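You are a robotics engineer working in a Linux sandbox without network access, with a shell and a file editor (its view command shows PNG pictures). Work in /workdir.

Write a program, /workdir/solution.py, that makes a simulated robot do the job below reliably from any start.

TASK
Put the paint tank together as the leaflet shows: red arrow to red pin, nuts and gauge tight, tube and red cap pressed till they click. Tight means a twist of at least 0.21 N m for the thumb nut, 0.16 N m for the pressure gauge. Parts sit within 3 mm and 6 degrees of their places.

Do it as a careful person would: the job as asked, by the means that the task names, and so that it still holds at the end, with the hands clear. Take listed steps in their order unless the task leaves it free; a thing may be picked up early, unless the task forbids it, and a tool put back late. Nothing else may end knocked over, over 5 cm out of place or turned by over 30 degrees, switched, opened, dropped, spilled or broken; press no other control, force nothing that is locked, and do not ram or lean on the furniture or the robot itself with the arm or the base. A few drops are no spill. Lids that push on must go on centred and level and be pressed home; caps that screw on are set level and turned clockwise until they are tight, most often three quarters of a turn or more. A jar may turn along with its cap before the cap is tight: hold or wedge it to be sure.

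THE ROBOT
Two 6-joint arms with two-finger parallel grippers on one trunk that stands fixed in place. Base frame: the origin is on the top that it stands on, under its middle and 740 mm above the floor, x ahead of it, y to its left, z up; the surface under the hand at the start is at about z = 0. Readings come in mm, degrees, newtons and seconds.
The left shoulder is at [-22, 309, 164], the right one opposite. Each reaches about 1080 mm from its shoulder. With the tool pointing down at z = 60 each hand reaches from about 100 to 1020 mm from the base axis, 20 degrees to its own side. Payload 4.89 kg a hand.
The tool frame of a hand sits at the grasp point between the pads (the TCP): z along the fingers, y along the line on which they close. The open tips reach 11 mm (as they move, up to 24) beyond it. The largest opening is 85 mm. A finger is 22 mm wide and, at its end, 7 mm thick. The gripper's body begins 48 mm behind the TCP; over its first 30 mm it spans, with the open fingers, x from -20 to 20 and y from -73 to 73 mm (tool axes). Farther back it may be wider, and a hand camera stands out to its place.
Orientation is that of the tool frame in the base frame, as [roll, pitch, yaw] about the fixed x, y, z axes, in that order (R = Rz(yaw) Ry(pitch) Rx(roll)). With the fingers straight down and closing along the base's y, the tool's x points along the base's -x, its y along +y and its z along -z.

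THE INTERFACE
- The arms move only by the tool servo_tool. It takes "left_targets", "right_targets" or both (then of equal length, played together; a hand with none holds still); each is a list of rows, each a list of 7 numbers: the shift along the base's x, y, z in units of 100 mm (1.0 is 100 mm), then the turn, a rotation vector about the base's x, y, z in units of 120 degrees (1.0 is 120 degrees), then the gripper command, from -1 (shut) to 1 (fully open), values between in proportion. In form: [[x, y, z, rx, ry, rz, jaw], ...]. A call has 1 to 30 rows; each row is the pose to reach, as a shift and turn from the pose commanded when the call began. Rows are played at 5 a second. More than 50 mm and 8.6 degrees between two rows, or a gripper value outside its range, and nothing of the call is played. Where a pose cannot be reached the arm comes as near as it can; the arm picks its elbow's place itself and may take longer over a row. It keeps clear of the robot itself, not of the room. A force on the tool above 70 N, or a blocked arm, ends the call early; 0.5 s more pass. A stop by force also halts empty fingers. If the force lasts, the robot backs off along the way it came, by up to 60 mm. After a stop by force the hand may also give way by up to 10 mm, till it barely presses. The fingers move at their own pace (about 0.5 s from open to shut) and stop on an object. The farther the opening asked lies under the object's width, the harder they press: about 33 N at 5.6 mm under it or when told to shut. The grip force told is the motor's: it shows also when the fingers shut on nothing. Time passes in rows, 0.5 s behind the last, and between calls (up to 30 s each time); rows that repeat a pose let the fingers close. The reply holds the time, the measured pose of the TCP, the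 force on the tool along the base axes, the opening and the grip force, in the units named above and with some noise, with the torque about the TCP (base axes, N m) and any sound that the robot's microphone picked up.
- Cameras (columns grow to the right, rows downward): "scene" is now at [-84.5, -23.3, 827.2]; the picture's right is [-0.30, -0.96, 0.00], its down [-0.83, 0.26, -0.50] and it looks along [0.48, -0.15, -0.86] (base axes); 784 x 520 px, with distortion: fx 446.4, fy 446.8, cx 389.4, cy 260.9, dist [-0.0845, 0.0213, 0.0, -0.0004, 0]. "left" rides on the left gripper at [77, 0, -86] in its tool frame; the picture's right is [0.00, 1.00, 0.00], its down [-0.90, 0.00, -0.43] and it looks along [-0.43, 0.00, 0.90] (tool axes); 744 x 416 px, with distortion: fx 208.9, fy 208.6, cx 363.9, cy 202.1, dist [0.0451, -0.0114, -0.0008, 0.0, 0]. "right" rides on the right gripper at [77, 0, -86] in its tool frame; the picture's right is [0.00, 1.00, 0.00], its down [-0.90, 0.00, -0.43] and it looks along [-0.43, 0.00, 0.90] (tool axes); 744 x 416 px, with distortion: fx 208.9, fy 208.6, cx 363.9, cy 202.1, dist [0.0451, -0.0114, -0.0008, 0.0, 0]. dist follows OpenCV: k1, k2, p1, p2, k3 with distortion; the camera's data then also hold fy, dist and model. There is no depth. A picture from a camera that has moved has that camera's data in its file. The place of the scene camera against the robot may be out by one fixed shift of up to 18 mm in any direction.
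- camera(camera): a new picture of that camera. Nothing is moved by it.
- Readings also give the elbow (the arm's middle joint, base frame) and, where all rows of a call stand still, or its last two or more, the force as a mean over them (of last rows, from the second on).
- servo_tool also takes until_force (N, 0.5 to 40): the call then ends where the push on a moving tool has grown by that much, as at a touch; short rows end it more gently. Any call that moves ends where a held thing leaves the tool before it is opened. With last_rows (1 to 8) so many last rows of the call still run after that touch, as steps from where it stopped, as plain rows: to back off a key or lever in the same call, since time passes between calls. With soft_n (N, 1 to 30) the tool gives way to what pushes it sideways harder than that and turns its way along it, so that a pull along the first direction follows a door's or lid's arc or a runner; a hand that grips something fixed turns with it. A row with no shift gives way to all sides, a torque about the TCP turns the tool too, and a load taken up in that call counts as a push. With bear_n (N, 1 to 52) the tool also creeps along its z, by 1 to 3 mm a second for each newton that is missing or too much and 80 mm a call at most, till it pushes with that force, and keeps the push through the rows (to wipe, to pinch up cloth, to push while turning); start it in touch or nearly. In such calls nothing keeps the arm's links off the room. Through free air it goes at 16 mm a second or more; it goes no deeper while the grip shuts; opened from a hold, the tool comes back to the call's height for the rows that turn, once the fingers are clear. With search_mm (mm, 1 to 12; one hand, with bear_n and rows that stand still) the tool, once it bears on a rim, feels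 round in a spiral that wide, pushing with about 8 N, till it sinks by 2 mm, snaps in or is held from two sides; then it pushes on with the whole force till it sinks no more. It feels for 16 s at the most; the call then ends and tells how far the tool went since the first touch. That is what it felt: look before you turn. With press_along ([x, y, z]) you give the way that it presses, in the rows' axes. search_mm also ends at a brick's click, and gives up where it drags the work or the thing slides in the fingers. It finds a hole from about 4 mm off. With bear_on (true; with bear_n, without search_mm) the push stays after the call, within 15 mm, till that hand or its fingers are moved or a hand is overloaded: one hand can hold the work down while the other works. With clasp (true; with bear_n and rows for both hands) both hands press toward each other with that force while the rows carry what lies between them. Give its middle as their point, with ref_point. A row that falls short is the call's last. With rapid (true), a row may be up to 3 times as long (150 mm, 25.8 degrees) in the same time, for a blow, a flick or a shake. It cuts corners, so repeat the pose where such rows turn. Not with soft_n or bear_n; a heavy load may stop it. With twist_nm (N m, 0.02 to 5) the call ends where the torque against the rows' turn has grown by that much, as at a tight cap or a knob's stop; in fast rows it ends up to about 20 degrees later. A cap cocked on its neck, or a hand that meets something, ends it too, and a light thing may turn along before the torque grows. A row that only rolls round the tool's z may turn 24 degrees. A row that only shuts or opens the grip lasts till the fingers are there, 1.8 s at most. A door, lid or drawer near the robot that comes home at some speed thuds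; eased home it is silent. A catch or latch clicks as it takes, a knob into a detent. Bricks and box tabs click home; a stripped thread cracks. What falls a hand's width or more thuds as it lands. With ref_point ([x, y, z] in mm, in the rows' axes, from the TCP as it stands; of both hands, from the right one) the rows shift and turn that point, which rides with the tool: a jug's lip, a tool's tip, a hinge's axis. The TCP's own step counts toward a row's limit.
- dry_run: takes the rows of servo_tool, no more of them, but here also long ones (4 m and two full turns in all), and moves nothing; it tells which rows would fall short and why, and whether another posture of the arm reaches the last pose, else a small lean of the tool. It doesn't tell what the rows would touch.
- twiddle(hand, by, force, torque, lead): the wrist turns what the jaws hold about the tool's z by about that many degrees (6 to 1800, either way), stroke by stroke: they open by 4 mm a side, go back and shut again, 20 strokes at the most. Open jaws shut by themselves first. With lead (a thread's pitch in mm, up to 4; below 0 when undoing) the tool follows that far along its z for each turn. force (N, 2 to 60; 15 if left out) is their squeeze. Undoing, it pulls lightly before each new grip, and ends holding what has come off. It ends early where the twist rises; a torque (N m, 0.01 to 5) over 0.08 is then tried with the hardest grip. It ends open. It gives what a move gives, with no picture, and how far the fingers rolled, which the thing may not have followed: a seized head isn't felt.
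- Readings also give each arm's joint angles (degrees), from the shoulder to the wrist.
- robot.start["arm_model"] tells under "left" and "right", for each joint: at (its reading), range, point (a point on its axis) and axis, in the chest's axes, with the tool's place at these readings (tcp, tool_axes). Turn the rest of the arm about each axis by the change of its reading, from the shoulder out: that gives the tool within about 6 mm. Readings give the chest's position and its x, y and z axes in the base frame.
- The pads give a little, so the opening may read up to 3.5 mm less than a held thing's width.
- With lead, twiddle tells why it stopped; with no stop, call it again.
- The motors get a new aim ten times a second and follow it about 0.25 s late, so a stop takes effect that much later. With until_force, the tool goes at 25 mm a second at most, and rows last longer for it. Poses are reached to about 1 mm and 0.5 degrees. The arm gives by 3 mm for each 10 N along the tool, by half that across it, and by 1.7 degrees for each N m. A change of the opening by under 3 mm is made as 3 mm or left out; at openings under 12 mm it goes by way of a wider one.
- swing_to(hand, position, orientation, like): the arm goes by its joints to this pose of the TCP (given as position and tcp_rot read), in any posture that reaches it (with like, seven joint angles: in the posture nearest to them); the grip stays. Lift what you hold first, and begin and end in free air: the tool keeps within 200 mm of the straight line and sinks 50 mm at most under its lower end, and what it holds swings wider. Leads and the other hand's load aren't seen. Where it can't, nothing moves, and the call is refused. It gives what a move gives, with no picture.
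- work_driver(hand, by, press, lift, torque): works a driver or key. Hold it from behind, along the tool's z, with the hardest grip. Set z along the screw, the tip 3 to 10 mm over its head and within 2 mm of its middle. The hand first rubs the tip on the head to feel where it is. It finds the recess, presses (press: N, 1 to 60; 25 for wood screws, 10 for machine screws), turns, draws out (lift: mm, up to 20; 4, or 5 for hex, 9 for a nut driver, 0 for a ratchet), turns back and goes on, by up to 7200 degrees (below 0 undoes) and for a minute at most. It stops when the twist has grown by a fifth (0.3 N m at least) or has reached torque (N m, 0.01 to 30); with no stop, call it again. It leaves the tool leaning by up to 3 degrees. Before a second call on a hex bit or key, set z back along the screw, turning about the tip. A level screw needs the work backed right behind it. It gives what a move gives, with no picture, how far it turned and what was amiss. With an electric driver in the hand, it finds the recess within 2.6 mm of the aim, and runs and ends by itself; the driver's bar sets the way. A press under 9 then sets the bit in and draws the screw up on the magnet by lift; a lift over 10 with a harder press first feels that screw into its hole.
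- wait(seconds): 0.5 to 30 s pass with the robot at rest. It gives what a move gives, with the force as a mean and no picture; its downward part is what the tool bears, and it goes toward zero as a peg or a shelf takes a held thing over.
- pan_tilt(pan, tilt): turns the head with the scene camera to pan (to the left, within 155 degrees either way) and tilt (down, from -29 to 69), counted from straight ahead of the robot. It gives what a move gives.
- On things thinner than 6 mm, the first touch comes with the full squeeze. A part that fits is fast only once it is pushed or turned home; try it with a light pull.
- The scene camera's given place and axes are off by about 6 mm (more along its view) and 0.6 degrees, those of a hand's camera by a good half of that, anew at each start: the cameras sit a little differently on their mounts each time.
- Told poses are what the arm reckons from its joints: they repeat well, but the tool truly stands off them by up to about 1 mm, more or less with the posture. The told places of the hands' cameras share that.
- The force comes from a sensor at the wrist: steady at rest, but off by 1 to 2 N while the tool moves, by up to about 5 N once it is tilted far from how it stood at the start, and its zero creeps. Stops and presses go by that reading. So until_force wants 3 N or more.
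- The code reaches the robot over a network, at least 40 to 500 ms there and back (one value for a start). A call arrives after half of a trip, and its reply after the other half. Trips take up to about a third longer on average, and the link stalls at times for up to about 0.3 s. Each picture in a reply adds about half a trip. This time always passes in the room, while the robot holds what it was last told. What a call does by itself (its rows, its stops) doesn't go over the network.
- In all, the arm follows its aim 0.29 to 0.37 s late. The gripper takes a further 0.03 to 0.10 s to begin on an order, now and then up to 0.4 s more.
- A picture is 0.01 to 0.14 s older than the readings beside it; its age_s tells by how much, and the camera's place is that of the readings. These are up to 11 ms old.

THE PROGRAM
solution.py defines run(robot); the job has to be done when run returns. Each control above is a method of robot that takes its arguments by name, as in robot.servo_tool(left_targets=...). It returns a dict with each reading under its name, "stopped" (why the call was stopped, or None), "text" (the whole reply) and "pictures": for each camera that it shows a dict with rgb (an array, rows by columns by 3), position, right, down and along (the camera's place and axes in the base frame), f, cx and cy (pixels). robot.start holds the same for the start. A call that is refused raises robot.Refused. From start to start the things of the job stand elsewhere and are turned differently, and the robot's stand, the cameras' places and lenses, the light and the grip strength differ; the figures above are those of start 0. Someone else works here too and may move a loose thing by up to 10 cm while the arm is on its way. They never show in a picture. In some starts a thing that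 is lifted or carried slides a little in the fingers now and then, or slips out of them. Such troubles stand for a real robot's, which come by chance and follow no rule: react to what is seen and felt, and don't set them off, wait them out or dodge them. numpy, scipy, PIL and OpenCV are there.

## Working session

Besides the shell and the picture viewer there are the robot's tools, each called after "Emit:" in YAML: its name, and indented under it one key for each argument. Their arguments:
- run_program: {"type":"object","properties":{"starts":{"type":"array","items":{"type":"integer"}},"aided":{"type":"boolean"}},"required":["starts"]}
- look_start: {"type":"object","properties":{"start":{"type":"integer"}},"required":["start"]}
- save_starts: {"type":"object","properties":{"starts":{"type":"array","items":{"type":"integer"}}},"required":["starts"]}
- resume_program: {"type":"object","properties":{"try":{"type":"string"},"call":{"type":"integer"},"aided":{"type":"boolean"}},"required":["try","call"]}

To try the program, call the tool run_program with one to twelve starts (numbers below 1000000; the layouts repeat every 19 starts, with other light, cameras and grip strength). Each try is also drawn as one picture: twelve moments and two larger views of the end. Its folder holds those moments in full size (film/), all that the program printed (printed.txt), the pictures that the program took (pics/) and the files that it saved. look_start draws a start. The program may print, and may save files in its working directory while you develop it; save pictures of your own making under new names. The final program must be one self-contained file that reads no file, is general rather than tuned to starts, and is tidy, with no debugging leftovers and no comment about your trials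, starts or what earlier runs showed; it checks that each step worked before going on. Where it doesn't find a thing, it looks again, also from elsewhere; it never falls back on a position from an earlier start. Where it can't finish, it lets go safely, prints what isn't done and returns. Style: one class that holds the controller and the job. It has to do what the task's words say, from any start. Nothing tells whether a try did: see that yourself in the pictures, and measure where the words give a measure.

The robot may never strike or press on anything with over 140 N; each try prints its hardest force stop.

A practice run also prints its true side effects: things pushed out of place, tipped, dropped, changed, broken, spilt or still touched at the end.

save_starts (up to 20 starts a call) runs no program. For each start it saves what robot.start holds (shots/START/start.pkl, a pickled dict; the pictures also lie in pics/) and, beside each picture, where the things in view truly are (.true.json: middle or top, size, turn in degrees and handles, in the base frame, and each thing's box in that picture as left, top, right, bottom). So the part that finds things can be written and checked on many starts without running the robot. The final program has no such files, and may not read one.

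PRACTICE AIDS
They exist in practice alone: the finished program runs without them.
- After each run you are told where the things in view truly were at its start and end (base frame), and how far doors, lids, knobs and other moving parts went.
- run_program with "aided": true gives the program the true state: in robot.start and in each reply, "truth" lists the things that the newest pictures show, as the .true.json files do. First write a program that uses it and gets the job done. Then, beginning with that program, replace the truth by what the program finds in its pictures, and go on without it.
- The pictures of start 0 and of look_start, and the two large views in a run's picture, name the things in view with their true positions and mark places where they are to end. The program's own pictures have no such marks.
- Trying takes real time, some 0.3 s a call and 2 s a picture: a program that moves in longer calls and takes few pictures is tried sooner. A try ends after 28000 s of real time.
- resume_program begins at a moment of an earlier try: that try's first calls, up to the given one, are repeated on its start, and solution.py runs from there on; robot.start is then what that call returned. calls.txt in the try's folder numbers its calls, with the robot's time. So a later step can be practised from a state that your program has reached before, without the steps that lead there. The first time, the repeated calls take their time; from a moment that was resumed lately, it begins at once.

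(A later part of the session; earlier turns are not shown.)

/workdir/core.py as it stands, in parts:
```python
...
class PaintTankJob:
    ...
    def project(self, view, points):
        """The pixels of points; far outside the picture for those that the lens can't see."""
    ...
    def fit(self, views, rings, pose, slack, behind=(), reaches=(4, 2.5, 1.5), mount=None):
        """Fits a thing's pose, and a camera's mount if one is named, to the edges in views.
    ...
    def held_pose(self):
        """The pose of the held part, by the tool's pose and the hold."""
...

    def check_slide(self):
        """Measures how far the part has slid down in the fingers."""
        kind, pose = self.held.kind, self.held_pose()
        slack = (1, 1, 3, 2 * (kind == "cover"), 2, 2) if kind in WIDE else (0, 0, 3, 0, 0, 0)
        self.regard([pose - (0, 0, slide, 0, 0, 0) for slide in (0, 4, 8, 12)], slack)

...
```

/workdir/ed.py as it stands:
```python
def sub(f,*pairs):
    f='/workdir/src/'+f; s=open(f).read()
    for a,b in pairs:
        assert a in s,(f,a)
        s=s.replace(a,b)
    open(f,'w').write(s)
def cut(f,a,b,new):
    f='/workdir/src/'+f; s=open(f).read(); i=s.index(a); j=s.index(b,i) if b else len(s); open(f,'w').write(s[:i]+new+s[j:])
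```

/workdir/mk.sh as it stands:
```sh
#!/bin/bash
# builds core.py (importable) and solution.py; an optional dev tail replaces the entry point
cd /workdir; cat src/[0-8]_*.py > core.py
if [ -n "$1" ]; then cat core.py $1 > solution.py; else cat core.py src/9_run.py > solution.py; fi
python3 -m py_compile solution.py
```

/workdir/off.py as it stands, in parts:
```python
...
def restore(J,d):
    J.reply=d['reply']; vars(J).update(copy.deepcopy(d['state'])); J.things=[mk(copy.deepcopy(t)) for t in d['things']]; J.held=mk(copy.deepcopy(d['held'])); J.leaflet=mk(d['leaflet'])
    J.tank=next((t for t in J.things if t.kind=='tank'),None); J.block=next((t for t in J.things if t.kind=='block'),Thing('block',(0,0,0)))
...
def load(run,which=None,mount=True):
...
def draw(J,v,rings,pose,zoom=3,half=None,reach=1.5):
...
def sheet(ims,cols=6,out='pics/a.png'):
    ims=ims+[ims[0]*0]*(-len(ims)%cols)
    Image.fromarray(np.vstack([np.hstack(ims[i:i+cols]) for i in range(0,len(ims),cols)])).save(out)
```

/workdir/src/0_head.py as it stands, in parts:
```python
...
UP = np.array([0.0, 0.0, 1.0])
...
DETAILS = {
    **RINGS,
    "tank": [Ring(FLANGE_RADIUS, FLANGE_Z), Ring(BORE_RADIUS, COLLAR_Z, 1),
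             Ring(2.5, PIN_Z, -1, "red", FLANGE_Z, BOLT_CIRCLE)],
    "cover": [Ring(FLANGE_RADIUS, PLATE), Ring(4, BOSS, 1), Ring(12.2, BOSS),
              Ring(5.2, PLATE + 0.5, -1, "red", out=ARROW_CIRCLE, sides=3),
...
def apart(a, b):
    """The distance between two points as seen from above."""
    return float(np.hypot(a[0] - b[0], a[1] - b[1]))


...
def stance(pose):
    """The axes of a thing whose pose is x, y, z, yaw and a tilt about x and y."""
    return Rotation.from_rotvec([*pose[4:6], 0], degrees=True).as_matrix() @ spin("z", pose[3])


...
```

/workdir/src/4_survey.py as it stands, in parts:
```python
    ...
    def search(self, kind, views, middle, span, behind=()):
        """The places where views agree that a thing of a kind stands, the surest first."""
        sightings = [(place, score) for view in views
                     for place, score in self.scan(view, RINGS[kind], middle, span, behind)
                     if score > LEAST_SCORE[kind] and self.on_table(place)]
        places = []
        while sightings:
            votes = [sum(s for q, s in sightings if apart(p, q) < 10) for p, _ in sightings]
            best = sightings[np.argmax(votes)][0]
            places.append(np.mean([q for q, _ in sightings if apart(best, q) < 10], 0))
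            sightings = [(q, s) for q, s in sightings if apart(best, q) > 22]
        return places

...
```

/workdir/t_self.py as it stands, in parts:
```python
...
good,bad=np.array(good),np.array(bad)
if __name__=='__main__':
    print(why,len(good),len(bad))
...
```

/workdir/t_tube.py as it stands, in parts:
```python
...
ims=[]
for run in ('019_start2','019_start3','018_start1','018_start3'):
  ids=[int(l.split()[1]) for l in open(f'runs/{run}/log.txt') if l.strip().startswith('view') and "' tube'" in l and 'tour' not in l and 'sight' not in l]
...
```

View /workdir/pics/a.png

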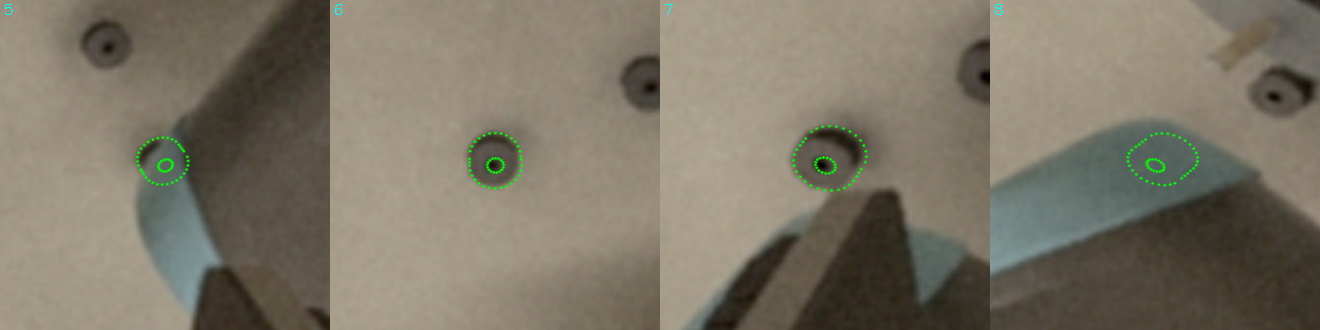

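```bash
cd /workdir && python - <<E
from ed import *
sub('4_survey.py',("for q, s in sightings if apart(best, q) > 22]","for q, s in sightings if apart(best, q) >= 10]"))
E
./mk.sh; cat > t_tip.py <<'E'
from off import *
np.set_printoptions(precision=1,suppress=True,linewidth=200)
def held_views(run,kind,who):
    ids=[]
    for i,f in enumerate(sorted(glob.glob(f'runs/{run}/views/[0-9]*.pkl'))):
        d=pickle.load(open(f,'rb'))
        if d['held'] and d['held']['kind']==kind and any(w in d['who'] for w in who): ids.append(i)
    return ids
def tr(v,name):
    t=v.d['truth']; t=t.get('things',[]) if isinstance(t,dict) else t or []
    return [x for x in t if name in x['name']]
if __name__=='__main__':
  ims=[]
  for run,n in (('018_start1',1),('018_start3',1),('019_start3',1),('020_start4',1),('020_start5',1),('020_start8',1),('020_start13',4)):
    ids=held_views(run,'tube',['check_slide'])[:n*3:3]; J,V=load('runs/'+run,ids)
    for v in V:
        restore(J,v.d); p=J.held_pose(); c=J.project(v,p[:3]+15*UP); z=3.6
        M=np.array([[z,0,130-z*c[0]],[0,z,165-z*c[1]]]); im=cv2.warpAffine(v.rgb,M,(260,330),flags=cv2.INTER_CUBIC)
        u=M@[*J.project(v,p[:3]),1]; cv2.circle(im,(int(u[0]),int(u[1])),2,(0,255,0),-1); cv2.putText(im,run[2:]+' %d'%np.degrees(np.arcsin(-J.hold[1][2,0])),(3,14),0,.5,(0,255,255)); ims.append(im)
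        print(run,v.n,p,[(t['centre'],t['tilt']) for t in tr(v,'tube')])
  sheet(ims,5)
E
python t_tip.py
```

```text
018_start1 114 [ 329.8 -146.4  171.   -20.1   -0.    -0.1] [([330.0, -146.0, 244.0], 0)]
018_start3 82 [ 329.9 -146.6  171.2  -19.4   -0.    -0.1] [([329.0, -146.0, 245.0], 0)]
019_start3 99 [ 326.8 -147.7  169.7  -21.1    0.1    0.2] [([327.0, -147.0, 243.0], 0)]
020_start4 91 [ 326.1 -148.6  170.6  -19.9   -0.2   -0.1] [([326.0, -149.0, 244.0], 0)]
020_start5 87 [ 327.6 -346.7  170.5  -19.1   -0.2    0.1] [([327.0, -348.0, 243.0], 0)]
020_start8 64 [ 329.6 -344.5  171.4 -160.1   -0.1    0.1] [([329.0, -343.0, 244.0], 0)]
020_start13 90 [ 330.8 -347.1  171.5  -18.1    0.2   -0.1] [([328.0, -352.0, 245.0], 4)]
020_start13 93 [ 332.1 -347.5  151.8  -18.    -0.5   -0.3] [([329.0, -351.0, 225.0], 5)]
020_start13 96 [ 329.8 -348.4  152.4  -18.2   -0.     0.2] [([328.0, -353.0, 227.0], 5)]
020_start13 99 [ 331.5 -345.7  151.9  -18.2   -0.     0.2] [([329.0, -351.0, 225.0], 5)]
```

View /workdir/pics/a.png

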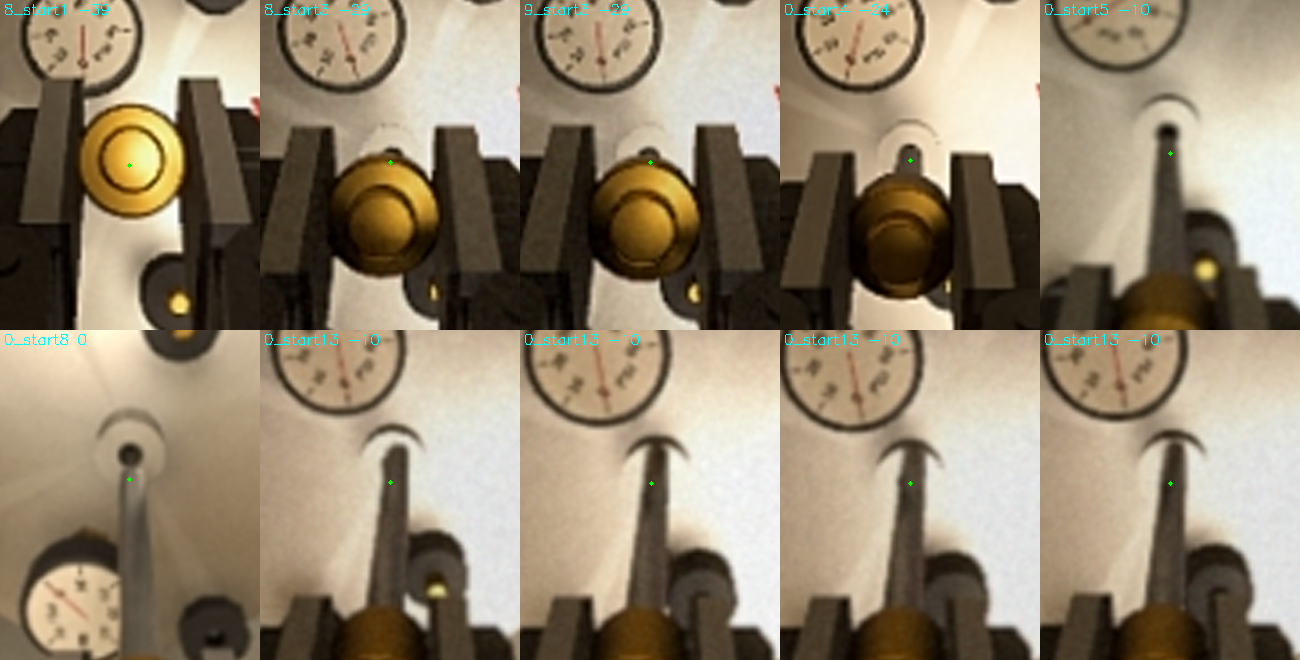

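```bash
cd /workdir && cat > t_gas.py <<'E'
from t_tip import *
import time
ims=[]
for run in ('020_start16','020_start5','020_start4','020_start15','020_start13','020_start8','019_start2','019_start3'):
    ids=held_views(run,'gasket',['regard','sight_tank']); J,V=load('runs/'+run,ids[-3:])
    for v in V:
        restore(J,v.d); p=J.held_pose(); t=tr(v,'gasket'); t=t[0] if t else None
        line='%s %s'%(run[4:],v.d['who'][-3:-1][-2:][0][:5]+v.d['who'][-3][:5])
        if t: line+=' true-guess %s tilt %s'%(np.array(t['centre'])-p[:3]-4*stance(p)[:,2],t['tilt'])
        for reaches in ((4,2.5,1.5),(14,7,3,1.5)):
            q,s=J.fit([v],DETAILS['gasket'],p,(5,5,4,0,4,4),[],reaches)
            line+=' | %s %s s%.2f'%(q[:3]+4*stance(q)[:,2]-(np.array(t['centre']) if t else p[:3]),q[4:],s)
        print(line)
        if run in('020_start16','020_start5'): ims.append(draw(J,v,DETAILS['gasket'],q))
sheet(ims,3)
E
python t_gas.py
```

```text
start16 pickpick true-guess [7.6 5.4 0. ] tilt 0 | [-9.8 -4.5 -4.5] [ 4.3 -1.7] s0.25 | [0.8 0.3 1.1] [0.2 0. ] s0.98
start16 bringbring true-guess [10.4  1.9 -0.2] tilt 0 | [-12.5   0.3  -0.4] [ -0.4 -11.7] s0.31 | [-14.4   2.1   4.7] [ -6.4 -10.1] s0.28
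start16 checkcheck true-guess [10.5  2.2 -0.7] tilt 1 | [-10.   -1.8 -11.3] [10.4  5.3] s0.17 | [ -7.4   3.7 -10.5] [  8.2 -10.7] s0.36
start5 pickpick true-guess [2.5 1.8 0. ] tilt 0 | [-2.6 -0.8 -2.1] [ 1.8 -0.9] s0.85 | [ 0.  -0.1  0.3] [ 0.3 -0.6] s0.95
start5 bringbring true-guess [-2.7 -8.2 -8.8] tilt 8 | [-2.2  6.4  7.1] [ 0.  -4.4] s0.10 | [ 0.9 -0.2  0.2] [-6.6 -5.3] s0.98
start5 checkcheck true-guess [-2.4 -7.9 -9.3] tilt 8 | [-0.6  8.1 10. ] [-1.1 -2.5] s0.21 | [ 3.2  5.9 12. ] [-4.2 -8.9] s0.49
start4 pickpick true-guess [-0.2  1.4  0. ] tilt 0 | [ 0.3 -0.5  1.1] [ 0.1 -0. ] s1.00 | [ 0.3 -0.5  1.1] [ 0.1 -0. ] s0.99
start4 bringbring true-guess [-0.5  0.4  0.3] tilt 0 | [ 0.  -0.4  0.7] [0.3 0.2] s1.00 | [ 0.  -0.4  0.7] [0.3 0.2] s1.00
start4 checkcheck true-guess [-0.2  0.3 -4.8] tilt 3 | [ 0.1 -0.4  2.2] [-0.9 -3.7] s0.49 | [-0.4 -0.1  0.6] [3.  1.4] s0.95
start15 pickpick true-guess [-0.1  0.8 -0. ] tilt 0 | [0.6 1.1 1. ] [0.2 0. ] s0.99 | [0.6 1.1 1. ] [0.2 0. ] s0.99
start15 bringbring true-guess [-0.9 -1.9  0.4] tilt 0 | [1.  1.9 0.5] [0.5 0.2] s1.00 | [1.  1.9 0.4] [0.5 0.2] s1.00
start15 checkcheck true-guess [-0.9 -1.   0.1] tilt 0 | [1.1 0.8 1. ] [0.7 0. ] s0.95 | [1.1 0.9 1.1] [0.7 0. ] s0.94
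start13 pickpick true-guess [ 1.5  1.6 -0. ] tilt 0 | [-0.5 -2.3 -0.1] [2.1 1. ] s0.54 | [-0.3  0.5  1. ] [-0.3  0.2] s0.96
start13 bringbring true-guess [-1.5  0.3  0. ] tilt 0 | [-0.9  1.   0.9] [-0.1 -0.4] s0.99 | [-0.9  1.   0.9] [-0.1 -0.4] s0.99
start13 checkcheck true-guess [-2.4  0.2 -0.1] tilt 0 | [0.1 0.7 0.7] [-0.2 -0.1] s0.98 | [0.1 0.7 0.7] [-0.2 -0.1] s0.99
start8 pickpick true-guess [-0.3  0.8 -0. ] tilt 0 | [1.4 0.8 0.9] [0.2 0.6] s1.00 | [1.5 0.9 1. ] [0.2 0.7] s1.00
start8 bringbring true-guess [ 0.6 -0.2 -0.3] tilt 1 | [2.3 1.1 0.7] [0.5 1.4] s1.00 | [2.3 1.1 0.8] [0.6 1.4] s1.00
start8 checkcheck true-guess [0.8 0.2 0.1] tilt 1 | [1.9 0.3 0.3] [0.8 0.9] s0.92 | [2.  0.3 0.4] [0.8 0.9] s0.92
start2 pickpick true-guess [ 0.6  0.7 -0. ] tilt 0 | [ 1.  -0.4  0.1] [-0.   0.1] s0.98 | [ 1.  -0.4  0.1] [-0.   0.1] s0.99
start2 bringbring true-guess [ 1.2 -0.5  0.3] tilt 0 | [-0.7 -0.3 -0.6] [0.3 0. ] s0.98 | [-0.7 -0.3 -0.6] [0.3 0.1] s0.98
start2 checkcheck true-guess [ 0.3 -0.8  0.6] tilt 0 | [ 0.2 -0.3 -0.8] [ 0.2 -0. ] s0.92 | [ 0.2 -0.3 -0.7] [0.2 0. ] s0.91
start3 bringbring true-guess [-0.1  0.5 -0.2] tilt 0 | [ 0.2 -0.7  0.8] [-0.4  0.1] s0.94 | [ 0.2 -0.7  0.8] [-0.4  0.1] s0.94
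start3 bringbring true-guess [-0.3  0.3  0. ] tilt 1 | [ 0.7 -0.6  0.7] [-0.6 -0.1] s0.97 | [ 0.7 -0.6  0.7] [-0.6 -0.1] s0.98
start3 checkcheck true-guess [-0.1  0.5 -0. ] tilt 0 | [ 0.5 -0.4  0.7] [-0.2  0. ] s0.95 | [ 0.6 -0.4  0.7] [-0.2  0. ] s0.96
```

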